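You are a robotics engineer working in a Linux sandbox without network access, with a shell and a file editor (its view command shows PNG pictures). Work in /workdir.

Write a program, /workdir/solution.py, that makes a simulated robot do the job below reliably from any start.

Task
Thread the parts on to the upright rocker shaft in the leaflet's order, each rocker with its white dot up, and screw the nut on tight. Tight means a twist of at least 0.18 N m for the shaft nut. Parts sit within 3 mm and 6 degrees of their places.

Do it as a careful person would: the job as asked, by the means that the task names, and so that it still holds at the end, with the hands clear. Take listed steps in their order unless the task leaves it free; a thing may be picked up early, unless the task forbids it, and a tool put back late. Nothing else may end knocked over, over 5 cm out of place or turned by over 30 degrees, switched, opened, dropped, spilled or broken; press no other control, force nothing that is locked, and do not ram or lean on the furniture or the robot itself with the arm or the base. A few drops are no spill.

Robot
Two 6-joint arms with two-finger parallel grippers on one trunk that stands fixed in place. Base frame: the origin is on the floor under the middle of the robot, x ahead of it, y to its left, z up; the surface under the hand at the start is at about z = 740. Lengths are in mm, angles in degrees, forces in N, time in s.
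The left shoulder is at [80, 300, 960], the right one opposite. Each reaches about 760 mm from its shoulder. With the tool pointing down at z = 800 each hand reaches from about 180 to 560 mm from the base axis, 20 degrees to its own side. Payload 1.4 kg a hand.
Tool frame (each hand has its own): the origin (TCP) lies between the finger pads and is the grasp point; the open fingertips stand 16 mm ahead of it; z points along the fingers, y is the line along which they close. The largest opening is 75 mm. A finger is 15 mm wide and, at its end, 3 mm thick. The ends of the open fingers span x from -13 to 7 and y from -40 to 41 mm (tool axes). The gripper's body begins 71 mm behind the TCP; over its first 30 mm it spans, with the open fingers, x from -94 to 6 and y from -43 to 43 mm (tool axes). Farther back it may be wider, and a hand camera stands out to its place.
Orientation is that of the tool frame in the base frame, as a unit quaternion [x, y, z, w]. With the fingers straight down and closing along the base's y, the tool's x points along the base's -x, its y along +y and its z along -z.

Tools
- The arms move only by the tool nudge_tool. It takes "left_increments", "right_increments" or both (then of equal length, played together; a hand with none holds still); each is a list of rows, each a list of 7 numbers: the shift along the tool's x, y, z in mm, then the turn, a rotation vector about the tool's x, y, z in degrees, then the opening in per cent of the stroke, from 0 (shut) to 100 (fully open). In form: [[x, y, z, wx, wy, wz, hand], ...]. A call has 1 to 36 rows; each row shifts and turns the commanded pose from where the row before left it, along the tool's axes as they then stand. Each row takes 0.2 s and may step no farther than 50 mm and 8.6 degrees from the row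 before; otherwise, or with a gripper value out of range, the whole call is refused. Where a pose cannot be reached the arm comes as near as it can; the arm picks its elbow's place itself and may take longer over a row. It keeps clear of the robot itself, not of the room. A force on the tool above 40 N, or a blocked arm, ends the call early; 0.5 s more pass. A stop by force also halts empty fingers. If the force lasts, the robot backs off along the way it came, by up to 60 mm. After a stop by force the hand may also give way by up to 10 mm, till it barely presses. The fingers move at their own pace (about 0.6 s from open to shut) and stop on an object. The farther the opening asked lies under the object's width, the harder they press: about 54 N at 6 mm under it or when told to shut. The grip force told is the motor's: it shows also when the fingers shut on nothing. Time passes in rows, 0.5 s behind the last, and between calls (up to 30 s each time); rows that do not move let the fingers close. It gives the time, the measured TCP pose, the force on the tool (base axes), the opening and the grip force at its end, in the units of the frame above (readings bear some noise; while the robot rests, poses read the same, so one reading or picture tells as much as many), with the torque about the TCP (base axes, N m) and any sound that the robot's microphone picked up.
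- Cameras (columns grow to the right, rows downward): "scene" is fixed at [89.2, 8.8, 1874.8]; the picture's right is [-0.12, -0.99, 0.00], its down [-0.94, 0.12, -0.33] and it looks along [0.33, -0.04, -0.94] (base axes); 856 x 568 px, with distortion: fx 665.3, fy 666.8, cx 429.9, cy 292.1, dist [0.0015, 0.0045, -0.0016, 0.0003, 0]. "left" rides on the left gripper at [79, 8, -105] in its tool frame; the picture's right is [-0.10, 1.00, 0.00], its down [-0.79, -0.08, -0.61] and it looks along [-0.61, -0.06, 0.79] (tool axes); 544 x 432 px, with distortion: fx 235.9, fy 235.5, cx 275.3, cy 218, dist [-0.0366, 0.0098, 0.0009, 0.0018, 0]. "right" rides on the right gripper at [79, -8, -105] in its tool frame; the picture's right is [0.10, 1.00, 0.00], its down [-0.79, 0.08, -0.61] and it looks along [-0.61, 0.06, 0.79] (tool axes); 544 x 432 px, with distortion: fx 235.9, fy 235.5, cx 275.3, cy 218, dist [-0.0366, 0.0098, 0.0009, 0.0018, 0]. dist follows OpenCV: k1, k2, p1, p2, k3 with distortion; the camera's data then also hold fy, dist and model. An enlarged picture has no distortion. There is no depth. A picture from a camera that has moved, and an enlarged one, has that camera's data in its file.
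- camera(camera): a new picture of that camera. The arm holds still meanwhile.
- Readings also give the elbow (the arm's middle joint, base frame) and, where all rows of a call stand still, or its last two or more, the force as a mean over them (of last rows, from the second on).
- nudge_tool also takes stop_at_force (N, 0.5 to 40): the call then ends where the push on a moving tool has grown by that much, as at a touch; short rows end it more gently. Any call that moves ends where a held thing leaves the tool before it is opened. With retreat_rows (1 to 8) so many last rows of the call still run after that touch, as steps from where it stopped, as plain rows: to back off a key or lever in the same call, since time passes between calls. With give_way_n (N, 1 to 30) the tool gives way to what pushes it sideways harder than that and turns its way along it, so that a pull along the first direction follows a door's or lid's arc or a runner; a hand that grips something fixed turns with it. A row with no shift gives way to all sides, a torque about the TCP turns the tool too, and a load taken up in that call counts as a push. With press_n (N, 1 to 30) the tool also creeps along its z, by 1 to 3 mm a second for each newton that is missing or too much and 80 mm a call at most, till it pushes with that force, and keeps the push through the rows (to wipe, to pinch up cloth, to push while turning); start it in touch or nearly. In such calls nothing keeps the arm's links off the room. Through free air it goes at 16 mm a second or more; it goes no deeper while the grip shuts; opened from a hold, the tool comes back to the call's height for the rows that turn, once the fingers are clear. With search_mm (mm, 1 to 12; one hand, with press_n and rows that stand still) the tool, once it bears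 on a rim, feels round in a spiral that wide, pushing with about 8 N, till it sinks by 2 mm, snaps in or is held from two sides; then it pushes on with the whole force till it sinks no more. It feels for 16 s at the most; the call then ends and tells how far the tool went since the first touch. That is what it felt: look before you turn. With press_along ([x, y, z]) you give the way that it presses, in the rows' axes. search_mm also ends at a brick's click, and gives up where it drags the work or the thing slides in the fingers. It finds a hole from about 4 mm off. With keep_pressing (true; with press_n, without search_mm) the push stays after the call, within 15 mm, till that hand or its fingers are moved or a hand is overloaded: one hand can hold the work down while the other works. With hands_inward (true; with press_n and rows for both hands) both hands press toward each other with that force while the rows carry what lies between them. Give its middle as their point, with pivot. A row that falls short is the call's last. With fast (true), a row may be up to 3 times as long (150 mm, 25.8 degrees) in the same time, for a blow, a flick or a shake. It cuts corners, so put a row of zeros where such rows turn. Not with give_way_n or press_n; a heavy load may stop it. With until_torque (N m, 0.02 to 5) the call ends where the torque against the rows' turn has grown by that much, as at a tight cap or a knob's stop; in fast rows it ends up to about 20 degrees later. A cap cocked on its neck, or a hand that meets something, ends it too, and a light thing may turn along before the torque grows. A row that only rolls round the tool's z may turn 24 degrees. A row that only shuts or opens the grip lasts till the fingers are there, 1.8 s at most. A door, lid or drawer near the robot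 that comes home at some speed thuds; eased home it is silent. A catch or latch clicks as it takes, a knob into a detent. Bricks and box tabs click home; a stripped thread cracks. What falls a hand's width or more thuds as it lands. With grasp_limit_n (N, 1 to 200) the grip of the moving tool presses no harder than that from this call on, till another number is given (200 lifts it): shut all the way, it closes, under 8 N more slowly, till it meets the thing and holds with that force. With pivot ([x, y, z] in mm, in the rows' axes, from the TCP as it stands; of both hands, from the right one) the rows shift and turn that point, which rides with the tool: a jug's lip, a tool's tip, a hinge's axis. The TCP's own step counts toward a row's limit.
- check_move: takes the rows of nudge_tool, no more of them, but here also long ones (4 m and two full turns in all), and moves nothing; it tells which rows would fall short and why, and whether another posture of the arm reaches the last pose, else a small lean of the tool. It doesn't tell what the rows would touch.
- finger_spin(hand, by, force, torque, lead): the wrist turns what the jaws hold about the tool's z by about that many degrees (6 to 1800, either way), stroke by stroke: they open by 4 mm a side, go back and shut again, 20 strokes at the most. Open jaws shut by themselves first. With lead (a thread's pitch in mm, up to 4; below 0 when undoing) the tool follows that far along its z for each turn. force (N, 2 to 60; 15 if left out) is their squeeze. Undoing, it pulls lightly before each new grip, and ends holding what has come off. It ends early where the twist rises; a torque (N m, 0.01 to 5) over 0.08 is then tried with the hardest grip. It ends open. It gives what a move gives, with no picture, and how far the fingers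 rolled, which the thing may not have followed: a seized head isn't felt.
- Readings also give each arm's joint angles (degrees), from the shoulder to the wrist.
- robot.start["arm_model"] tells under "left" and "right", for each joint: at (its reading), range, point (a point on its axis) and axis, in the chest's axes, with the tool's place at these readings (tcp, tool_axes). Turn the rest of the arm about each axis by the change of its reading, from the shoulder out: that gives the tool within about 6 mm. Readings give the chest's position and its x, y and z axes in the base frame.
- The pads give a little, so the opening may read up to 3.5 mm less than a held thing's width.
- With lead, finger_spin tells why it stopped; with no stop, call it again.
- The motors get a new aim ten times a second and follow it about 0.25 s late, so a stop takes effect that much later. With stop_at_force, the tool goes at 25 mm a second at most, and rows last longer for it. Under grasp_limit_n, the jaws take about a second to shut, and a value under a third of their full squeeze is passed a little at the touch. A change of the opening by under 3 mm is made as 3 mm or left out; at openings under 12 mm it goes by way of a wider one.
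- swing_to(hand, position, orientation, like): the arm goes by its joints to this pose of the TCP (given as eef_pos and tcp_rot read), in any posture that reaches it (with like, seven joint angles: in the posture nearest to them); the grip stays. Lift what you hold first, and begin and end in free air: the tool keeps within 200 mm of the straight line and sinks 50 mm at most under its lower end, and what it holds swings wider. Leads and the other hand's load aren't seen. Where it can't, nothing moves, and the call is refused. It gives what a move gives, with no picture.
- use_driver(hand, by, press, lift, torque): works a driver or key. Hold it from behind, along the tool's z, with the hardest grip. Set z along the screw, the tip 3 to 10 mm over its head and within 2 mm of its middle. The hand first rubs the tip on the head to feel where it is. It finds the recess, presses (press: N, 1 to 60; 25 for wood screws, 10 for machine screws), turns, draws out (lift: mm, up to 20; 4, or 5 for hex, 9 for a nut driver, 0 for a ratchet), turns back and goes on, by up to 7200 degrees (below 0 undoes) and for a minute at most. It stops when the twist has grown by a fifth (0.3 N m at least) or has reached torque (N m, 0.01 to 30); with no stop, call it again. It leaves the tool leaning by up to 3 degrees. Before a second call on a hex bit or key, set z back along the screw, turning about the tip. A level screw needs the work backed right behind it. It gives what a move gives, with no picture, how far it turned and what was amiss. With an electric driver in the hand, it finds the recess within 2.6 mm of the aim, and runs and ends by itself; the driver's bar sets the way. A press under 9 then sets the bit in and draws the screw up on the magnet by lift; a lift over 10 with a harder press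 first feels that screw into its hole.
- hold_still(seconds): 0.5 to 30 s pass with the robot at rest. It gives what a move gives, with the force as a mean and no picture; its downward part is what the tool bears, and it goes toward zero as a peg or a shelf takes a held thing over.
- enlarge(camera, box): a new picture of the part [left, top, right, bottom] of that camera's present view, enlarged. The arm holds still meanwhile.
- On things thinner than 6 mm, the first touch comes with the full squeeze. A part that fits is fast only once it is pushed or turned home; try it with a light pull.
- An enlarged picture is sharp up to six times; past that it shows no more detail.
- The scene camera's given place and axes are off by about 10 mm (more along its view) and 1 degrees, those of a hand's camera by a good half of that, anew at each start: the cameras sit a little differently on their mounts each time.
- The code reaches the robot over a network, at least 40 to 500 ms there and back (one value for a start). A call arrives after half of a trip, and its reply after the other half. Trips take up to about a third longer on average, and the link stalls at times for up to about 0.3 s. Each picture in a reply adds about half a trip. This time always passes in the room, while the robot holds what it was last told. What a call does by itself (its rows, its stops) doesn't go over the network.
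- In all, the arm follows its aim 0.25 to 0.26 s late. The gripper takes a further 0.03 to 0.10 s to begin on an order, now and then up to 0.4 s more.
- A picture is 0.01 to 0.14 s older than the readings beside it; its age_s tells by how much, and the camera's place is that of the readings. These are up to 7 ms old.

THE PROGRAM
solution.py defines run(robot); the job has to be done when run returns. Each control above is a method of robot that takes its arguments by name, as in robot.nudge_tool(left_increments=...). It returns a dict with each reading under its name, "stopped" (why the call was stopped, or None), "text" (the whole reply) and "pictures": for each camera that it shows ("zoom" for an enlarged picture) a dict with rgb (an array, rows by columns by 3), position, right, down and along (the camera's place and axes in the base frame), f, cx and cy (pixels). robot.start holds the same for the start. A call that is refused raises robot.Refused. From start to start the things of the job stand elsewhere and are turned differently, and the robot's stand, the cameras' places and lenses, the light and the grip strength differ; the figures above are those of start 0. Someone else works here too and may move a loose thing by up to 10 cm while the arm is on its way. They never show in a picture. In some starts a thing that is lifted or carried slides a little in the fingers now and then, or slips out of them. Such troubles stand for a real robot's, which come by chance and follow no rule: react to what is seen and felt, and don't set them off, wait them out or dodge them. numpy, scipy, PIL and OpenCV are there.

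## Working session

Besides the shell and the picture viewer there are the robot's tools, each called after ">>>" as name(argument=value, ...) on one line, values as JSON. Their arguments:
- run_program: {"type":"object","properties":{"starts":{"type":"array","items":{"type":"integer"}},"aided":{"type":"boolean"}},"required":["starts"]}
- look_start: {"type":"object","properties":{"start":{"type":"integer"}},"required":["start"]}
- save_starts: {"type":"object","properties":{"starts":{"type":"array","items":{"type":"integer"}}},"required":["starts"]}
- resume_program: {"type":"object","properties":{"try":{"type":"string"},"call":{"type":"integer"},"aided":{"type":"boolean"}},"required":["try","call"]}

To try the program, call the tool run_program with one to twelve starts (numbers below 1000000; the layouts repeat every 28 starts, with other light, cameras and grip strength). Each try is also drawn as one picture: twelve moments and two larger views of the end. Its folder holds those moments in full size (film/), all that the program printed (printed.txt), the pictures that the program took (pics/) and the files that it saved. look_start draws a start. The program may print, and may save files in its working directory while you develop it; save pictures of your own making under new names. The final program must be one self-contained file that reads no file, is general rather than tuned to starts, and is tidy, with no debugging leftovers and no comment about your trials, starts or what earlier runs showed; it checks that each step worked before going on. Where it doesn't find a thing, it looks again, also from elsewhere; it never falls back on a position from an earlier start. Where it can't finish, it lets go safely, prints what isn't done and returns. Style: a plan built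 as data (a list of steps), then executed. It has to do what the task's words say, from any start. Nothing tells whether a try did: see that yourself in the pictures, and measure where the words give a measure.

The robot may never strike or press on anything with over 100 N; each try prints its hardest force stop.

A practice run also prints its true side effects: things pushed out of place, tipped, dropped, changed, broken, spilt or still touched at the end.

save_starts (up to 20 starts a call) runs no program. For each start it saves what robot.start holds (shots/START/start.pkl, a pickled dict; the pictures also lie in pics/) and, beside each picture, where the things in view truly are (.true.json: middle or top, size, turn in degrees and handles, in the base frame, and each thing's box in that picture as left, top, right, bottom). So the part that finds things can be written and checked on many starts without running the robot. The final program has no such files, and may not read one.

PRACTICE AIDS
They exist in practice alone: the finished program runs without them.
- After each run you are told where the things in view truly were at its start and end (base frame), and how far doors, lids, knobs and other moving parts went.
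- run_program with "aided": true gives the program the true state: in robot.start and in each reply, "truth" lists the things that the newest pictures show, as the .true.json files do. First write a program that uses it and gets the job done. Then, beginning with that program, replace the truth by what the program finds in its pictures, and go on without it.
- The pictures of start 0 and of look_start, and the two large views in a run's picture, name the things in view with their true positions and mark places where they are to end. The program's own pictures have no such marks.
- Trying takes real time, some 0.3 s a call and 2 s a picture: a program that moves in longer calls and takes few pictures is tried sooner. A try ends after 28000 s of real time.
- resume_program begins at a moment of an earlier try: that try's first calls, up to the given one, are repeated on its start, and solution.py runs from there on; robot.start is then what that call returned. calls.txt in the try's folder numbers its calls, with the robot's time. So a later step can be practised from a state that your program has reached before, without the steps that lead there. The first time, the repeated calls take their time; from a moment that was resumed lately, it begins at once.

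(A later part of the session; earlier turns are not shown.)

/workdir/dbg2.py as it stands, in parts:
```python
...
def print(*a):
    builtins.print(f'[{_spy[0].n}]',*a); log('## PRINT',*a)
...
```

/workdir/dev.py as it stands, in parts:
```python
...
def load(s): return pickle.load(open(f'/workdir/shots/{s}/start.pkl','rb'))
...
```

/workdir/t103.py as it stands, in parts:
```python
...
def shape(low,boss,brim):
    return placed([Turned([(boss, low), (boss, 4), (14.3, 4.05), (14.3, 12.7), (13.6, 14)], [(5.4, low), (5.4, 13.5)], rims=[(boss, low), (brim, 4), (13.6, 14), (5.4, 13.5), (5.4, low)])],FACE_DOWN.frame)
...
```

```bash
cd /workdir && grep -n "left the tool" runs/095_start1069/calls.txt | cut -c1-200; wc -l runs/095_start1069/calls.txt; sed -n 1,3p runs/095_start1069/calls.txt | cut -c1-200; ls runs/095_start1069/pics | wc -l; ls runs/095_start1069/pics | tail -5; cat dbg2.py | head -80; cat dev.py | head -70
```

```text
1190 runs/095_start1069/calls.txt
1 5.9 s nudge_tool
2 11.8 s nudge_tool
3 11.9 s camera
1156
997_zoom.png
998_zoom.json
998_zoom.png
999_zoom.json
999_zoom.png


# ---- tracing (development only)
import traceback, base64, builtins
_spy=[None]
def log(*a):
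    _spy[0].f.write(' '.join(str(x) for x in a)+'\n'); _spy[0].f.flush()
def print(*a):
    builtins.print(f'[{_spy[0].n}]',*a); log('## PRINT',*a)
def near_truth(place,r=60,low=700):
    T=getattr(_spy[0],'truth',None) or []
    return [(t['name'][:3],*t['centre'],t['yaw'],t.get('tilt')) for t in sorted(T,key=lambda t:t['centre'][2]) if norm(np.array(t['centre'][:2])-place[:2])<r and t['centre'][2]>low and 'yaw' in t]
_locate=locate
def locate(picture,solids,prior,doubt,screens=(),tries=24,pitch=1.0):
    t=time.process_time(); fit=_locate(picture,solids,prior,doubt,screens,tries,pitch)
    who=traceback.extract_stack(limit=4); who=[w.name for w in who if w.name not in('locate','find','wrapped')][-1]
    extra=''
    if who=='see_load':
        tr=[t for t in near_truth(fit.frame[:3,3],30) if abs(t[3]-fit.frame[2,3]-8)<9]; extra=f'yaw {yaw_of(fit.frame):.1f} z {fit.frame[2,3]:.1f} tilt {tilt_of(fit.frame):.1f} true {[(t[3:]) for t in tr]}'
    log(f'# fit d{_n[0]+1:03d} {who} q{fit.quality:.2f} d',difference(fit.frame,prior).round(1),extra)
    im=draw(picture,solids,fit.frame,screens); _n[0]+=1; cv2.imwrite(f'd{_n[0]:03d}_{who}.jpg',im); return fit
_choose=choose
def choose(bench,arms,parts,*a):
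    t=time.process_time(); c=_choose(bench,arms,parts,*a)
    log('## choice',c.how,c.part.kind.name,c.part.frame[:2,3].round(),round(yaw_of(c.part.frame)),c.hold.arm.name,c.hold[1:],f'm{c.merit:.1f}',tuple(np.round(c.goal,1).tolist()) if c.how in('take','roll') else np.round(c.goal[-1]) if c.how=='push' else (c.goal[:2,3].round(),round(yaw_of(c.goal))),f'cpu{time.process_time()-t:.1f}'); return c
_ev=eviction
def eviction(bench,arms):
    c=_ev(bench,arms)
    if c: log('## evict',c.how,c.part.kind.name,c.part.frame[:2,3].round(),round(yaw_of(c.part.frame)),c.hold.arm.name,c.hold[1:],f'm{c.merit:.1f}',np.round(c.goal[-1]) if c.how=='push' else (c.goal[:2,3].round(),round(yaw_of(c.goal))))
    return c
_identify=identify
def identify(picture,place,screens=()):
    p=_identify(picture,place,screens); log('## lump',place[:2],p and (p.kind.name+(f' FALLEN{KINDS.index(p.kind)}' if p.kind.tumble else ''),p.frame[:2,3].round(),round(yaw_of(p.frame)),round(tilt_of(p.frame)))); return p
_bf=best_fit
def best_fit(picture,solids,guesses,reach,doubt,screens=(),pitch=1.2):
    fit=_bf(picture,solids,guesses,reach,doubt,screens,pitch); who=traceback.extract_stack(limit=2)[0].name
    if who not in('identify','find_plate'):
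        _n[0]+=1; log(f'# best d{_n[0]:03d} {who} q{fit.quality:.2f}',fit.frame[:3,3].round(1),f'yaw {yaw_of(fit.frame):.1f} tilt {tilt_of(fit.frame):.1f}'); cv2.imwrite(f'd{_n[0]:03d}_{who}.jpg',draw(picture,solids,fit.frame,screens))
    return fit
_fos=Bench.find_on_shaft
def fos(self,kind,*a):
    p=_fos(self,kind,*a); log('## stack',kind.name,p and difference(p.frame,self.on_shaft(self.seat)).round(1)[[2,5]],'truth',[(t[0],*t[3:]) for t in near_truth(self.plate[:3,3],45,760)]); return p
Bench.find_on_shaft=fos
_follow=Arm.follow
def follow(self,poses,step=40.0,free=True,**o):
    r=_follow(self,poses,step,free,**o); who=[w.name for w in traceback.extract_stack(limit=5) if w.name not in('follow','move','travel','settle')][-1]
    log('   >',who,'miss',self.miss(poses[-1]).round(1),'free %.0f'%self.freedom(np.array(poses)).min()); return r
Arm.follow=follow
_cc=Arm.calibrate_camera
def cc(self):
    _cc(self); log('## mount',round(self.mount_quality,2),difference(self.mount,self.told_mount))
Arm.calibrate_camera=cc
def _plain(x):
    if isinstance(x,Part): return ('Part',x.kind.name,x.frame,[k for k in KINDS if k.name==x.kind.name].index(x.kind),x.likeness)
    if isinstance(x,list): return [_plain(y) for y in x]
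    return x
def _rich(x):
    if isinstance(x,tuple) and x and isinstance(x[0],str) and x[0]=='Part': return Part([k for k in KINDS if k.name==x[1]][int(x[3]) if len(x)>3 else 0],x[2],*x[4:])
    if isinstance(x,list): return [_rich(y) for y in x]
    return x
def dump_state(job,name):
    objs=[job,job.bench,*job.arms]
    S=[{k:_plain(v) for k,v in vars(o).items() if k not in('robot','bench','arms','whole','earlier','reply','lens','rng')} for o in objs]
    S[2]['lens'],S[3]['lens']=[dict(a.lens,rgb=a.lens['rgb']*0) for a in job.arms]
    import zlib; open(name,'wb').write(zlib.compress(pickle.dumps(S)))
_co=carry_out
def carry_out(job,step):
    i=[s is step for s in PLAN].index(True); log(f'## STEP {i} {step.name} at call {_spy[0].n}'); dump_state(job,f'state_{i:02d}_{_spy[0].n}.z')
    return _co(job,step)
RESUME=None
_run=run
def run(robot):
    if RESUME:
        import zlib; i,n,blob=RESUME; S=pickle.loads(zlib.decompress(base64.b64decode(blob)))
        robot.start.setdefault('pictures',{}); robot.start['pictures'].update(left=S[2]['lens'],right=S[3]['lens'],scene=dict(S[2]['lens'],position=[0,0,9000]))
        if 'left_eef_pos' not in robot.start: robot.start.update({k:v for k,v in robot.hold_still(seconds=0.5).items() if k!='pictures'}); n+=1
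    _spy[0]=Spy(robot); t=time.process_time()
    try:
        if RESUME:
            _spy[0].n=n; job=Job(_spy[0])
import glob,pickle,json,sys,time
for f in sorted(glob.glob('/workdir/src/[a-y]_*.py')): exec(compile(open(f).read(),f,'exec'))
np.set_printoptions(precision=2,suppress=True,linewidth=200)
def draw(pic,solids,T,k=2,screens=(),gamma=.6,crop=True,im=None,col=(0,255,0),pitch=1.0):
    P,_=outline(solids,carry(inverse(T),pic.frame[:3,3]),pitch,[(s,inverse(T)@f) for s,f in screens]); uv=pic.project(carry(T,P))
    if im is None:
        im=(255*(pic.rgb[:,:,::-1]/255.)**gamma).astype(np.uint8); im=cv2.resize(im,None,fx=k,fy=k,interpolation=cv2.INTER_CUBIC)
    for u,v in uv[pic.shows(uv)]: cv2.circle(im,(int(round((u+.5)*k-.5)),int(round((v+.5)*k-.5))),1 if k>1 else 0,col,-1)
    if crop and pic.shows(uv).any():
        uv=uv[pic.shows(uv)]; a=np.maximum(uv.min(0)-12,0)*k; b=(uv.max(0)+12)*k; im=im[int(a[1]):int(b[1]),int(a[0]):int(b[0])]
    return im
def sheet(ims,out='/workdir/view/a.png',W=1700):
    rows=[[]]
    for im in ims:
        if sum(i.shape[1] for i in rows[-1])+im.shape[1]>W and rows[-1]: rows.append([])
        rows[-1].append(im[:,:W])
    o=[]
    for r in rows:
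        H=max(i.shape[0] for i in r); x=np.hstack([np.pad(i,((0,H-i.shape[0]),(0,0),(0,0))) for i in r]); o.append(np.pad(x,((0,0),(0,W-x.shape[1]),(0,0))))
    cv2.imwrite(out,np.vstack(o))
def load(s): return pickle.load(open(f'/workdir/shots/{s}/start.pkl','rb'))
def truth(s,c='scene'): return json.load(open(f'/workdir/shots/{s}/pics/000_{c}.true.json'))['things']
SH={'exhaust rocker':(rocker(36),(3.5,0)),'inlet rocker':(rocker(32),(1.5,0)),'shaft pedestal':(pedestal(),(0,-9)),'end collar':(collar(),(0,0)),'shaft nut':(nut(),(0,0)),'spacer spring':(spring(),(0,0))}
def tpose(t): return level([*t['centre'][:2],740],t['yaw'])@pose(-np.r_[SH[t['name']][1],0])
def tplate(s):
    if s%28==23: return level([340,-370,740],-135)
    c=[t['centre'] for t in truth(s%28) if t['name']=='new spacer'][0]; return level([c[0]+60,c[1]+370,740],-90)
def shot(path):
    d=json.load(open(path.replace('.png','.json'))); d['rgb']=cv2.imread(path)[:,:,::-1]; return d
def scatter(x,y,c=None,title='',size=(480,300),yr=None):
    x,y=np.array(x,float),np.array(y,float); W,H=size; im=np.full((H,W,3),255,np.uint8); x0,x1=x.min(),x.max()+1e-9; y0,y1=yr or (y.min(),y.max()+1e-9)
    X=lambda v:int(40+(v-x0)/(x1-x0)*(W-50)); Y=lambda v:int(H-20-(v-y0)/(y1-y0)*(H-40))
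    for v in np.linspace(y0,y1,7): cv2.line(im,(40,Y(v)),(W,Y(v)),(220,220,220)); cv2.putText(im,f'{v:.1f}',(0,Y(v)+4),0,.38,(0,0,0))
    for v in np.linspace(x0,x1,5): cv2.putText(im,f'{v:.1f}',(X(v)-22,H-4),0,.38,(0,0,0))
    for i in range(len(x)):
        t=0 if c is None else float(np.clip(c[i],-1,1)); cv2.circle(im,(X(x[i]),Y(y[i])),2,(int(128-127*t),int(150*(1-abs(t))),int(128+127*t)),-1)
    cv2.putText(im,title,(50,14),0,.5,(0,0,0)); return im
def _rich(x):
    if isinstance(x,tuple) and x and isinstance(x[0],str) and x[0]=='Part': return Part([k for k in KINDS if k.name==x[1]][int(x[3]) if len(x)>3 else 0],x[2],*x[4:])
    if isinstance(x,list): return [_rich(y) for y in x]
    return x
def state(run,step):
    import zlib,types
    S=pickle.loads(zlib.decompress(open(glob.glob(f'/workdir/runs/{run}*/state_{step:02d}_*.z')[0],'rb').read()))
    d=load(0); d.setdefault('stopped',None); job=Job(types.SimpleNamespace(start=d))
    for o,s in zip([job,job.bench,*job.arms],S): vars(o).update({k:_rich(v) for k,v in s.items()})
    return job
def pic_files(run):
    import re
    d=glob.glob(f'/workdir/runs/{run}*')[0]
    calls=[int(l.split()[0]) for l in open(d+'/log.txt') if re.match(r'\d+ (camera|enlarge) ',l)]
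    fs=sorted(glob.glob(d+'/pics/*.png'),key=lambda f:int(f.split('/')[-1].split('_')[0]))
    return dict(zip(calls[::-1],fs[::-1]))
def scene_pic(run,call,b):
    p=Picture(shot(pic_files(run)[call])); p.frame=b.correction@p.frame; return p
def tilt_of(frame): return np.degrees(np.arccos(np.clip(frame[2,2],-1,1)))
```

```bash
cd /workdir; sed -n 80,140p dbg2.py; ls -d runs/09[0-4]* ; for r in 091 092 093; do ls runs/$r*/state_* | tr '\n' ' ' | sed 's#runs/[^/]*/##g'; echo; done; cat exp_head.py | head -30
python3 - <<'E'
import glob,json,cv2,numpy as np
fs=sorted(glob.glob('/workdir/runs/095_start1069/pics/*.png'),key=lambda f:int(f.split('/')[-1].split('_')[0]))
out=[]
for f in fs[-330:]:
    d=json.load(open(f.replace('.png','.json')))
    if 'zoom' not in f: continue
    p=np.array([519,42,757])-np.array(d['position']); z=p@d['along']; u=d['cx']+d['f']*(p@d['right'])/z; v=d['cy']+d['f']*(p@d['down'])/z
    im=cv2.imread(f)
    if z>0 and 0<u<im.shape[1] and 0<v<im.shape[0]: out.append((f.split('/')[-1][:-9],round(z),round(d['f']/z,1)))
print(out)
E
```

```text
            _spy[0].n=n; job=Job(_spy[0])
            for o,s in zip([job,job.bench,*job.arms],S): vars(o).update({k:_rich(v) for k,v in s.items()})
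            job.bench.earlier=job.bench.look_at_shaft()
            if 'experiment' in globals(): experiment(job)
            else:
                for step in PLAN[i:]:
                    if not carry_out(job,step): print('Not done',step.name); break
        else: _run(_spy[0])
    except Exception: traceback.print_exc(limit=-4)
    pickle.dump(({a:b for a,b in robot.start.items() if a!='pictures'},_spy[0].rec),open('rec.pkl','wb'))
    print('cpu',round(time.process_time()-t))
_wring=Arm.wring
def wring(self,poses,**o):
    limit=o.get('until_torque'); T=near_truth(poses[0][:3,3],45,930); r=_wring(self,poses,**o); self.wrung=r>=SNUG or not limit
    if self.wrung:
        log('## WRING',len(poses),limit,r,'gf',_spy[0].rec[-1][3][self.name+'_gripper_force'],'before',[(t[0],t[4]) for t in T])
    return r
Arm.wring=wring
_lg=Job.let_go
def let_go(self,arm,opening):
    nut=arm.load is not None and arm.load.kind is NUT and getattr(arm,'wrung',0)
    _lg(self,arm,opening)
    if nut:
        arm.picture(self.bench.newest.corners,60); log('## AFTER',[(t[0],t[4]) for t in near_truth(self.bench.plate[:3,3],45,930)])
Job.let_go=let_go
runs/090_start1040
runs/090_start1051
runs/090_start1052
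runs/090_start1053
runs/090_start1054
runs/090_start1055
runs/090_start1056
runs/090_start1057
runs/090_start1058
runs/090_start1059
runs/090_start1060
runs/090_start1061
runs/091_start1051
runs/092_start1017
runs/092_start1051
runs/092_start505
runs/092_start509
runs/092_start521
runs/092_start523
runs/092_start601
runs/092_start602
runs/092_start604
runs/092_start606
runs/093_start1051
runs/094_start1051
state_00_0.z state_01_2.z state_02_25.z state_03_48.z state_04_48.z state_05_49.z state_06_81.z state_07_83.z state_08_119.z state_09_121.z state_10_197.z state_11_199.z state_12_225.z state_13_227.z state_14_263.z state_15_265.z state_16_314.z state_17_316.z state_18_370.z state_19_372.z state_20_491.z state_21_493.z state_22_525.z state_23_527.z state_24_640.z state_25_642.z state_26_695.z state_27_697.z state_28_722.z state_29_724.z state_30_745.z 



def qualities(tag,pic,place,true):
    qs=[]
    for kind in [NUT,*FALLEN_NUTS]:
        fit=_bf(pic,kind.solids,[level(place,y) for y in (range(0,360,10) if kind.sides else [0])],25,spread(20,20,0,0,0,20) if tag=='scene' else spread(8,8,2,1,1,20))
        qs.append((round(float(fit.quality),2),int(kind.looks_right(pic,fit))))
    _n[0]+=1; pickle.dump((tag,pic.rgb,pic.frame,pic.f,pic.middle,place,true),open(f'nut{_n[0]:03d}.pkl','wb'))
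    log('Q',tag,true,qs)
def nut_truth(b):
    b.overview(); T=[t for t in _spy[0].truth if t['name']=='shaft nut']; return (np.array([*T[0]['centre'][:2],740.]),T[0].get('tilt')) if T else (None,None)
_sob=Job.see_on_bench
_tilt=[0]
def sob(arm,part,doubt):
    qualities('hand',arm.view(part.corners,doubt),part.frame[:3,3],_tilt[0]); return _sob(arm,part,doubt)
def flips(job):
    b=job.bench; flipped=False
    for n in range(9):
        b.parts=[p for p in b.parts if p.kind.name!='nut']; b.survey(); place,tilt=nut_truth(b); _tilt[0]=tilt
        P=b.loose(NUT)
        if not P:
            print('lost',place,tilt); qualities('scene',b.picture([place],55),place,tilt); break
        p=P[0]; qualities('scene',b.picture([p.frame[:3,3]],55),p.frame[:3,3],tilt)
        flipped|=tilt>130
        if flipped: FALLEN_NUTS[1].tumble=ON_RIM; break
        seen=KINDS.index(p.kind)
        if tilt<20: p.kind=FALLEN_NUTS[0]
        FALLEN_NUTS[1].tumble=ON_RIM if flipped else ON_RIM._replace(slants=[180])
        def act():
            c=choose(b,job.arms,[p],[]); log('DO',c.how,'seen as',seen)
            if tilt<20: k=copy.copy(p.kind); k.solids=NUT.solids; p.kind=k
[('732', 315, np.float64(1.9)), ('734', 311, np.float64(3.0)), ('791', 231, np.float64(3.2)), ('793', 225, np.float64(4.1))]ls: cannot access 'runs/092*/state_*': No such file or directory
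ls: cannot access 'runs/093*/state_*': No such file or directory
```

```bash
cd /workdir && ls runs/095_start1069/pics | grep png | sort -n | awk -F_ '$1>=770 && $1<=900' | tr '\n' ' '; cat mk.py | head -20; sed -n '770,830p' runs/095_start1069/calls.txt | awk '{printf "%s:%s:%s ",$1,$2,substr($4,1,3)}'
```

```text
773_zoom.png 775_zoom.png 784_scene.png 785_zoom.png 786_scene.png 787_zoom.png 788_scene.png 791_zoom.png 793_zoom.png 801_scene.png 802_zoom.png 803_zoom.png 804_zoom.png 805_zoom.png 806_zoom.png 807_scene.png 808_zoom.png 809_scene.png 810_zoom.png 811_scene.png 812_zoom.png 813_zoom.png 814_zoom.png 815_zoom.png 816_zoom.png 820_left.png 822_left.png 824_left.png 825_zoom.png 830_right.png 831_zoom.png 832_zoom.png 833_zoom.png 834_zoom.png 836_right.png 837_zoom.png 839_right.png 841_scene.png 842_zoom.png 843_zoom.png 844_zoom.png 845_zoom.png 846_zoom.png 847_scene.png 848_zoom.png 849_scene.png 850_scene.png 851_zoom.png 852_zoom.png 853_zoom.png 854_zoom.png 855_zoom.png 859_left.png 861_left.png 863_left.png 868_right.png 869_zoom.png 870_zoom.png 872_right.png 874_right.png 876_scene.png 877_zoom.png 878_zoom.png 879_zoom.png 880_zoom.png 881_zoom.png 882_scene.png 883_zoom.png 884_scene.png 885_scene.png 886_zoom.png 887_zoom.png 888_zoom.png 889_zoom.png 893_left.png 895_left.png 897_left.png import sys,cv2,numpy as np
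# mk.py out cols scale files...
out,cols,sc=sys.argv[1],int(sys.argv[2]),float(sys.argv[3])
ims=[cv2.imread(f) for f in sys.argv[4:]]
H=max(i.shape[0] for i in ims);W=max(i.shape[1] for i in ims)
o=[]
for f,i in zip(sys.argv[4:],ims):
    i=cv2.copyMakeBorder(i,0,H-i.shape[0],0,W-i.shape[1],0); i=cv2.resize(i,None,fx=sc,fy=sc,interpolation=cv2.INTER_AREA)
    cv2.putText(i,f.split('/')[-1][:-4],(4,16),0,.5,(0,255,255),1); o.append(i)
while len(o)%cols: o.append(o[0]*0)
cv2.imwrite(out,np.vstack([np.hstack(o[i:i+cols]) for i in range(0,len(o),cols)]))
770:1763.5:nud 771:1764.6:nud 772:1767.7:nud 773:1767.9:cam 774:1770.4:nud 775:1770.5:cam 776:1772.9:nud 777:1773.0:cam 778:1773.5:enl 779:1782.9:nud 780:1784.0:nud 781:1785.0:nud 782:1788.1:nud 783:1788.3:cam 784:1788.7:enl 785:1792.9:enl 786:1800.6:enl 787:1804.0:enl 788:1809.7:nud 789:1809.9:cam 790:1810.3:enl 791:1816.8:nud 792:1816.9:cam 793:1823.0:nud 794:1826.2:cam 795:1826.7:enl 796:1830.5:enl 797:1833.6:enl 798:1837.5:enl 799:1842.1:enl 800:1845.3:cam 801:1845.6:enl 802:1846.0:cam 803:1846.4:cam 804:1846.8:enl 805:1850.1:enl 806:1854.3:enl 807:1859.1:enl 808:1864.5:enl 809:1868.5:nud 810:1869.6:nud 811:1872.7:nud 812:1872.8:cam 813:1875.3:nud 814:1875.5:cam 815:1877.8:nud 816:1878.0:cam 817:1884.1:nud 818:1885.0:nud 819:1886.0:nud 820:1889.1:nud 821:1889.3:cam 822:1889.7:enl 823:1894.0:enl 824:1912.1:nud 825:1912.3:cam 826:1914.6:nud 827:1914.8:cam 828:1920.9:nud 829:1921.1:cam 830:1921.5:enl 
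```

```bash
cd /workdir && ls runs/095_start1069/pics | grep png | sort -n | awk -F_ '$1>=690 && $1<=770' | tr '\n' ' '; P=runs/095_start1069/pics; python3 mk.py view/a.png 3 0.7 $P/732_zoom.png $P/734_zoom.png $P/791_zoom.png $P/793_zoom.png $P/801_scene.png $P/822_left.png; ls -d runs/*/state_29_* | tail -12
```

```text
693_scene.png 694_zoom.png 697_zoom.png 699_zoom.png 710_scene.png 711_zoom.png 715_zoom.png 717_zoom.png 722_zoom.png 728_scene.png 729_zoom.png 732_zoom.png 734_zoom.png 740_zoom.png 742_zoom.png 750_zoom.png 752_zoom.png 758_scene.png 759_zoom.png 760_scene.png 761_zoom.png 762_scene.png 766_zoom.png 768_zoom.png runs/077_start1017/state_29_520.z
runs/082_start1003/state_29_668.z
runs/082_start1007/state_29_556.z
runs/082_start1017/state_29_546.z
runs/082_start393/state_29_915.z
runs/083_start1003/state_29_585.z
runs/083_start1017/state_29_706.z
runs/084_start1005/state_29_556.z
runs/084_start1017/state_29_609.z
runs/084_start393/state_29_854.z
runs/089_start1040/state_29_544.z
runs/091_start1051/state_29_724.z
```

View /workdir/view/a.png

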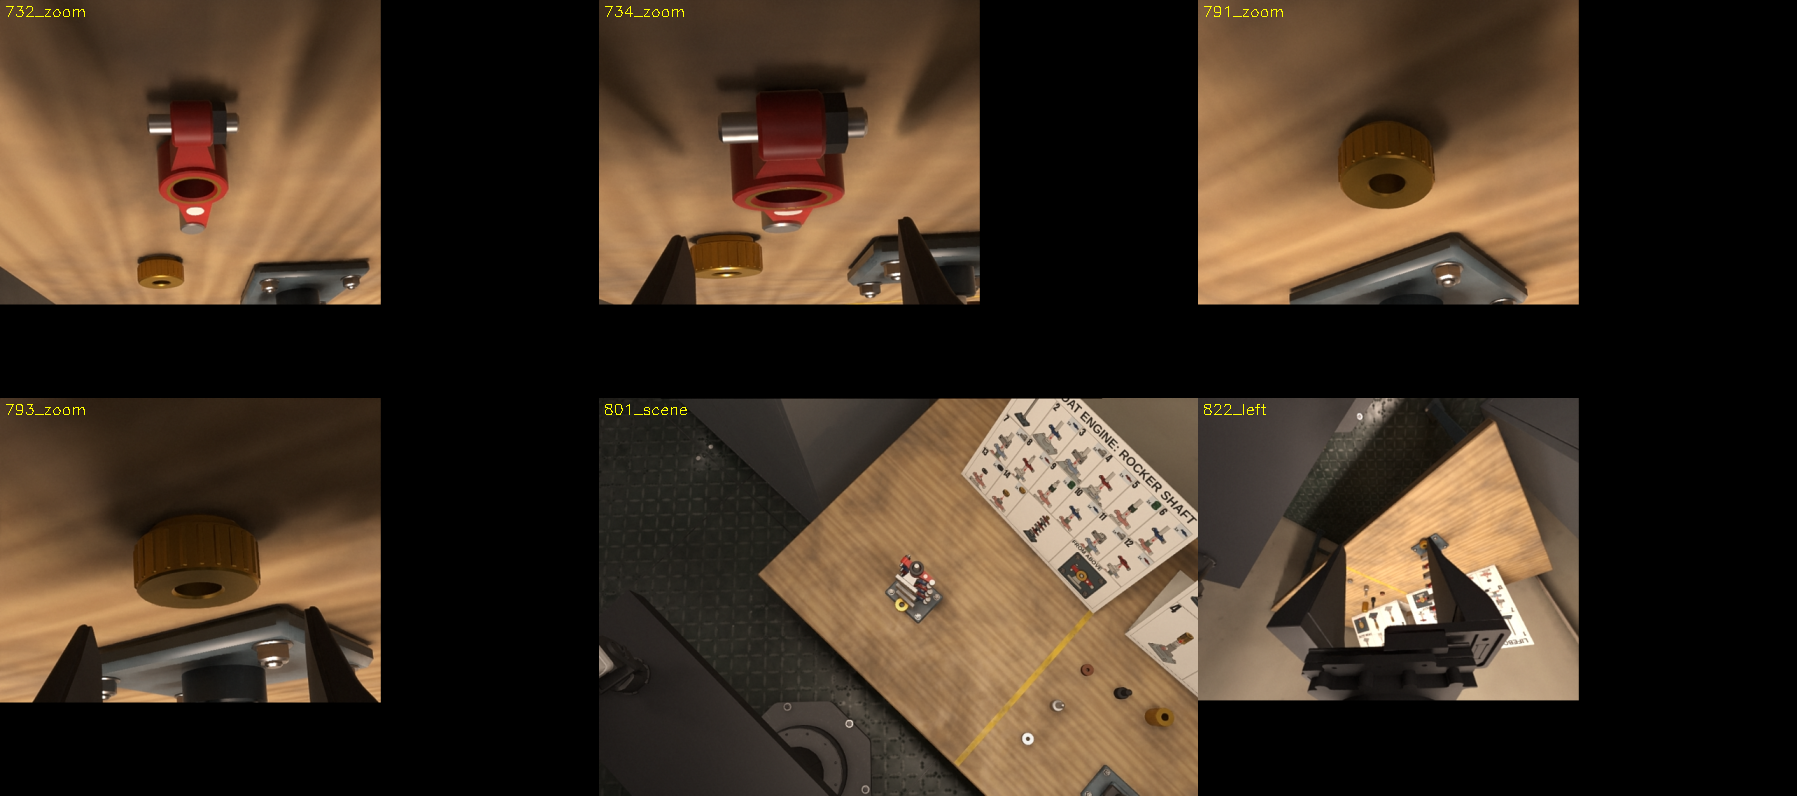

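```bash
cd /workdir && cmp solution.py runs/095_start1073/solution.py && echo "same as tested" && python3 -m py_compile solution.py && sed -n 1,22p solution.py && grep -nE "open\(|pickle|imwrite|imread|truth|np\.load|start ?[0-9]|TODO|debug" solution.py; grep -n "print(" solution.py; for d in runs/095_*; do echo "$(basename $d) slips=$(grep -c 'left the tool\|has left the fingers' $d/printed.txt) moved=$(grep -c 'not where it lay' $d/printed.txt) notdone=$(grep -c 'Not done' $d/printed.txt) other=$(grep -v 'left the tool\|not where it lay\|Not done\|no nut is' $d/printed.txt | cut -c1-130 | tr '\n' '|')"; done
```

```text
same as tested
"""Threads the parts on to the rocker shaft in the leaflet's order and screws the nut on tight.

The scene camera finds the plate and the parts by fitting their shapes to its pictures; each hand's camera then guides
the hand and measures how a part sits in it. PLAN, at the end, lists the steps with their checks.
Lengths are in mm and angles in degrees; poses are 4 x 4 matrices in the base frame.
"""

import functools
import itertools
from collections import namedtuple

import cv2
import numpy as np
from scipy import ndimage
from scipy.spatial import ConvexHull, cKDTree
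from scipy.spatial.transform import Rotation

UP = np.array([0.0, 0.0, 1.0])


# ---------------------------------------------------------------- poses

2179:            print(f"{name}: {trouble}")
2211:            print("Not done:", ", ".join(step.name for step in PLAN[number:]))
095_start1062 slips=0 moved=1 notdone=0 other=
095_start1063 slips=0 moved=0 notdone=0 other=
095_start1064 slips=0 moved=1 notdone=0 other=
095_start1065 slips=0 moved=1 notdone=0 other=
095_start1066 slips=1 moved=1 notdone=0 other=
095_start1067 slips=0 moved=1 notdone=0 other=
095_start1068 slips=1 moved=0 notdone=0 other=
095_start1069 slips=5 moved=3 notdone=1 other=start the nut on its thread: no hand can take a nut from where it lies|
095_start1070 slips=1 moved=0 notdone=0 other=thread on a red exhaust rocker: no good hold on a red exhaust rocker was found|
095_start1071 slips=0 moved=0 notdone=0 other=
095_start1072 slips=0 moved=1 notdone=0 other=
095_start1073 slips=0 moved=1 notdone=0 other=thread on a red exhaust rocker: the right hand was stopped: row 1 (row 1: the arm would meet the robot's body; short by 8.0 mm and|
```

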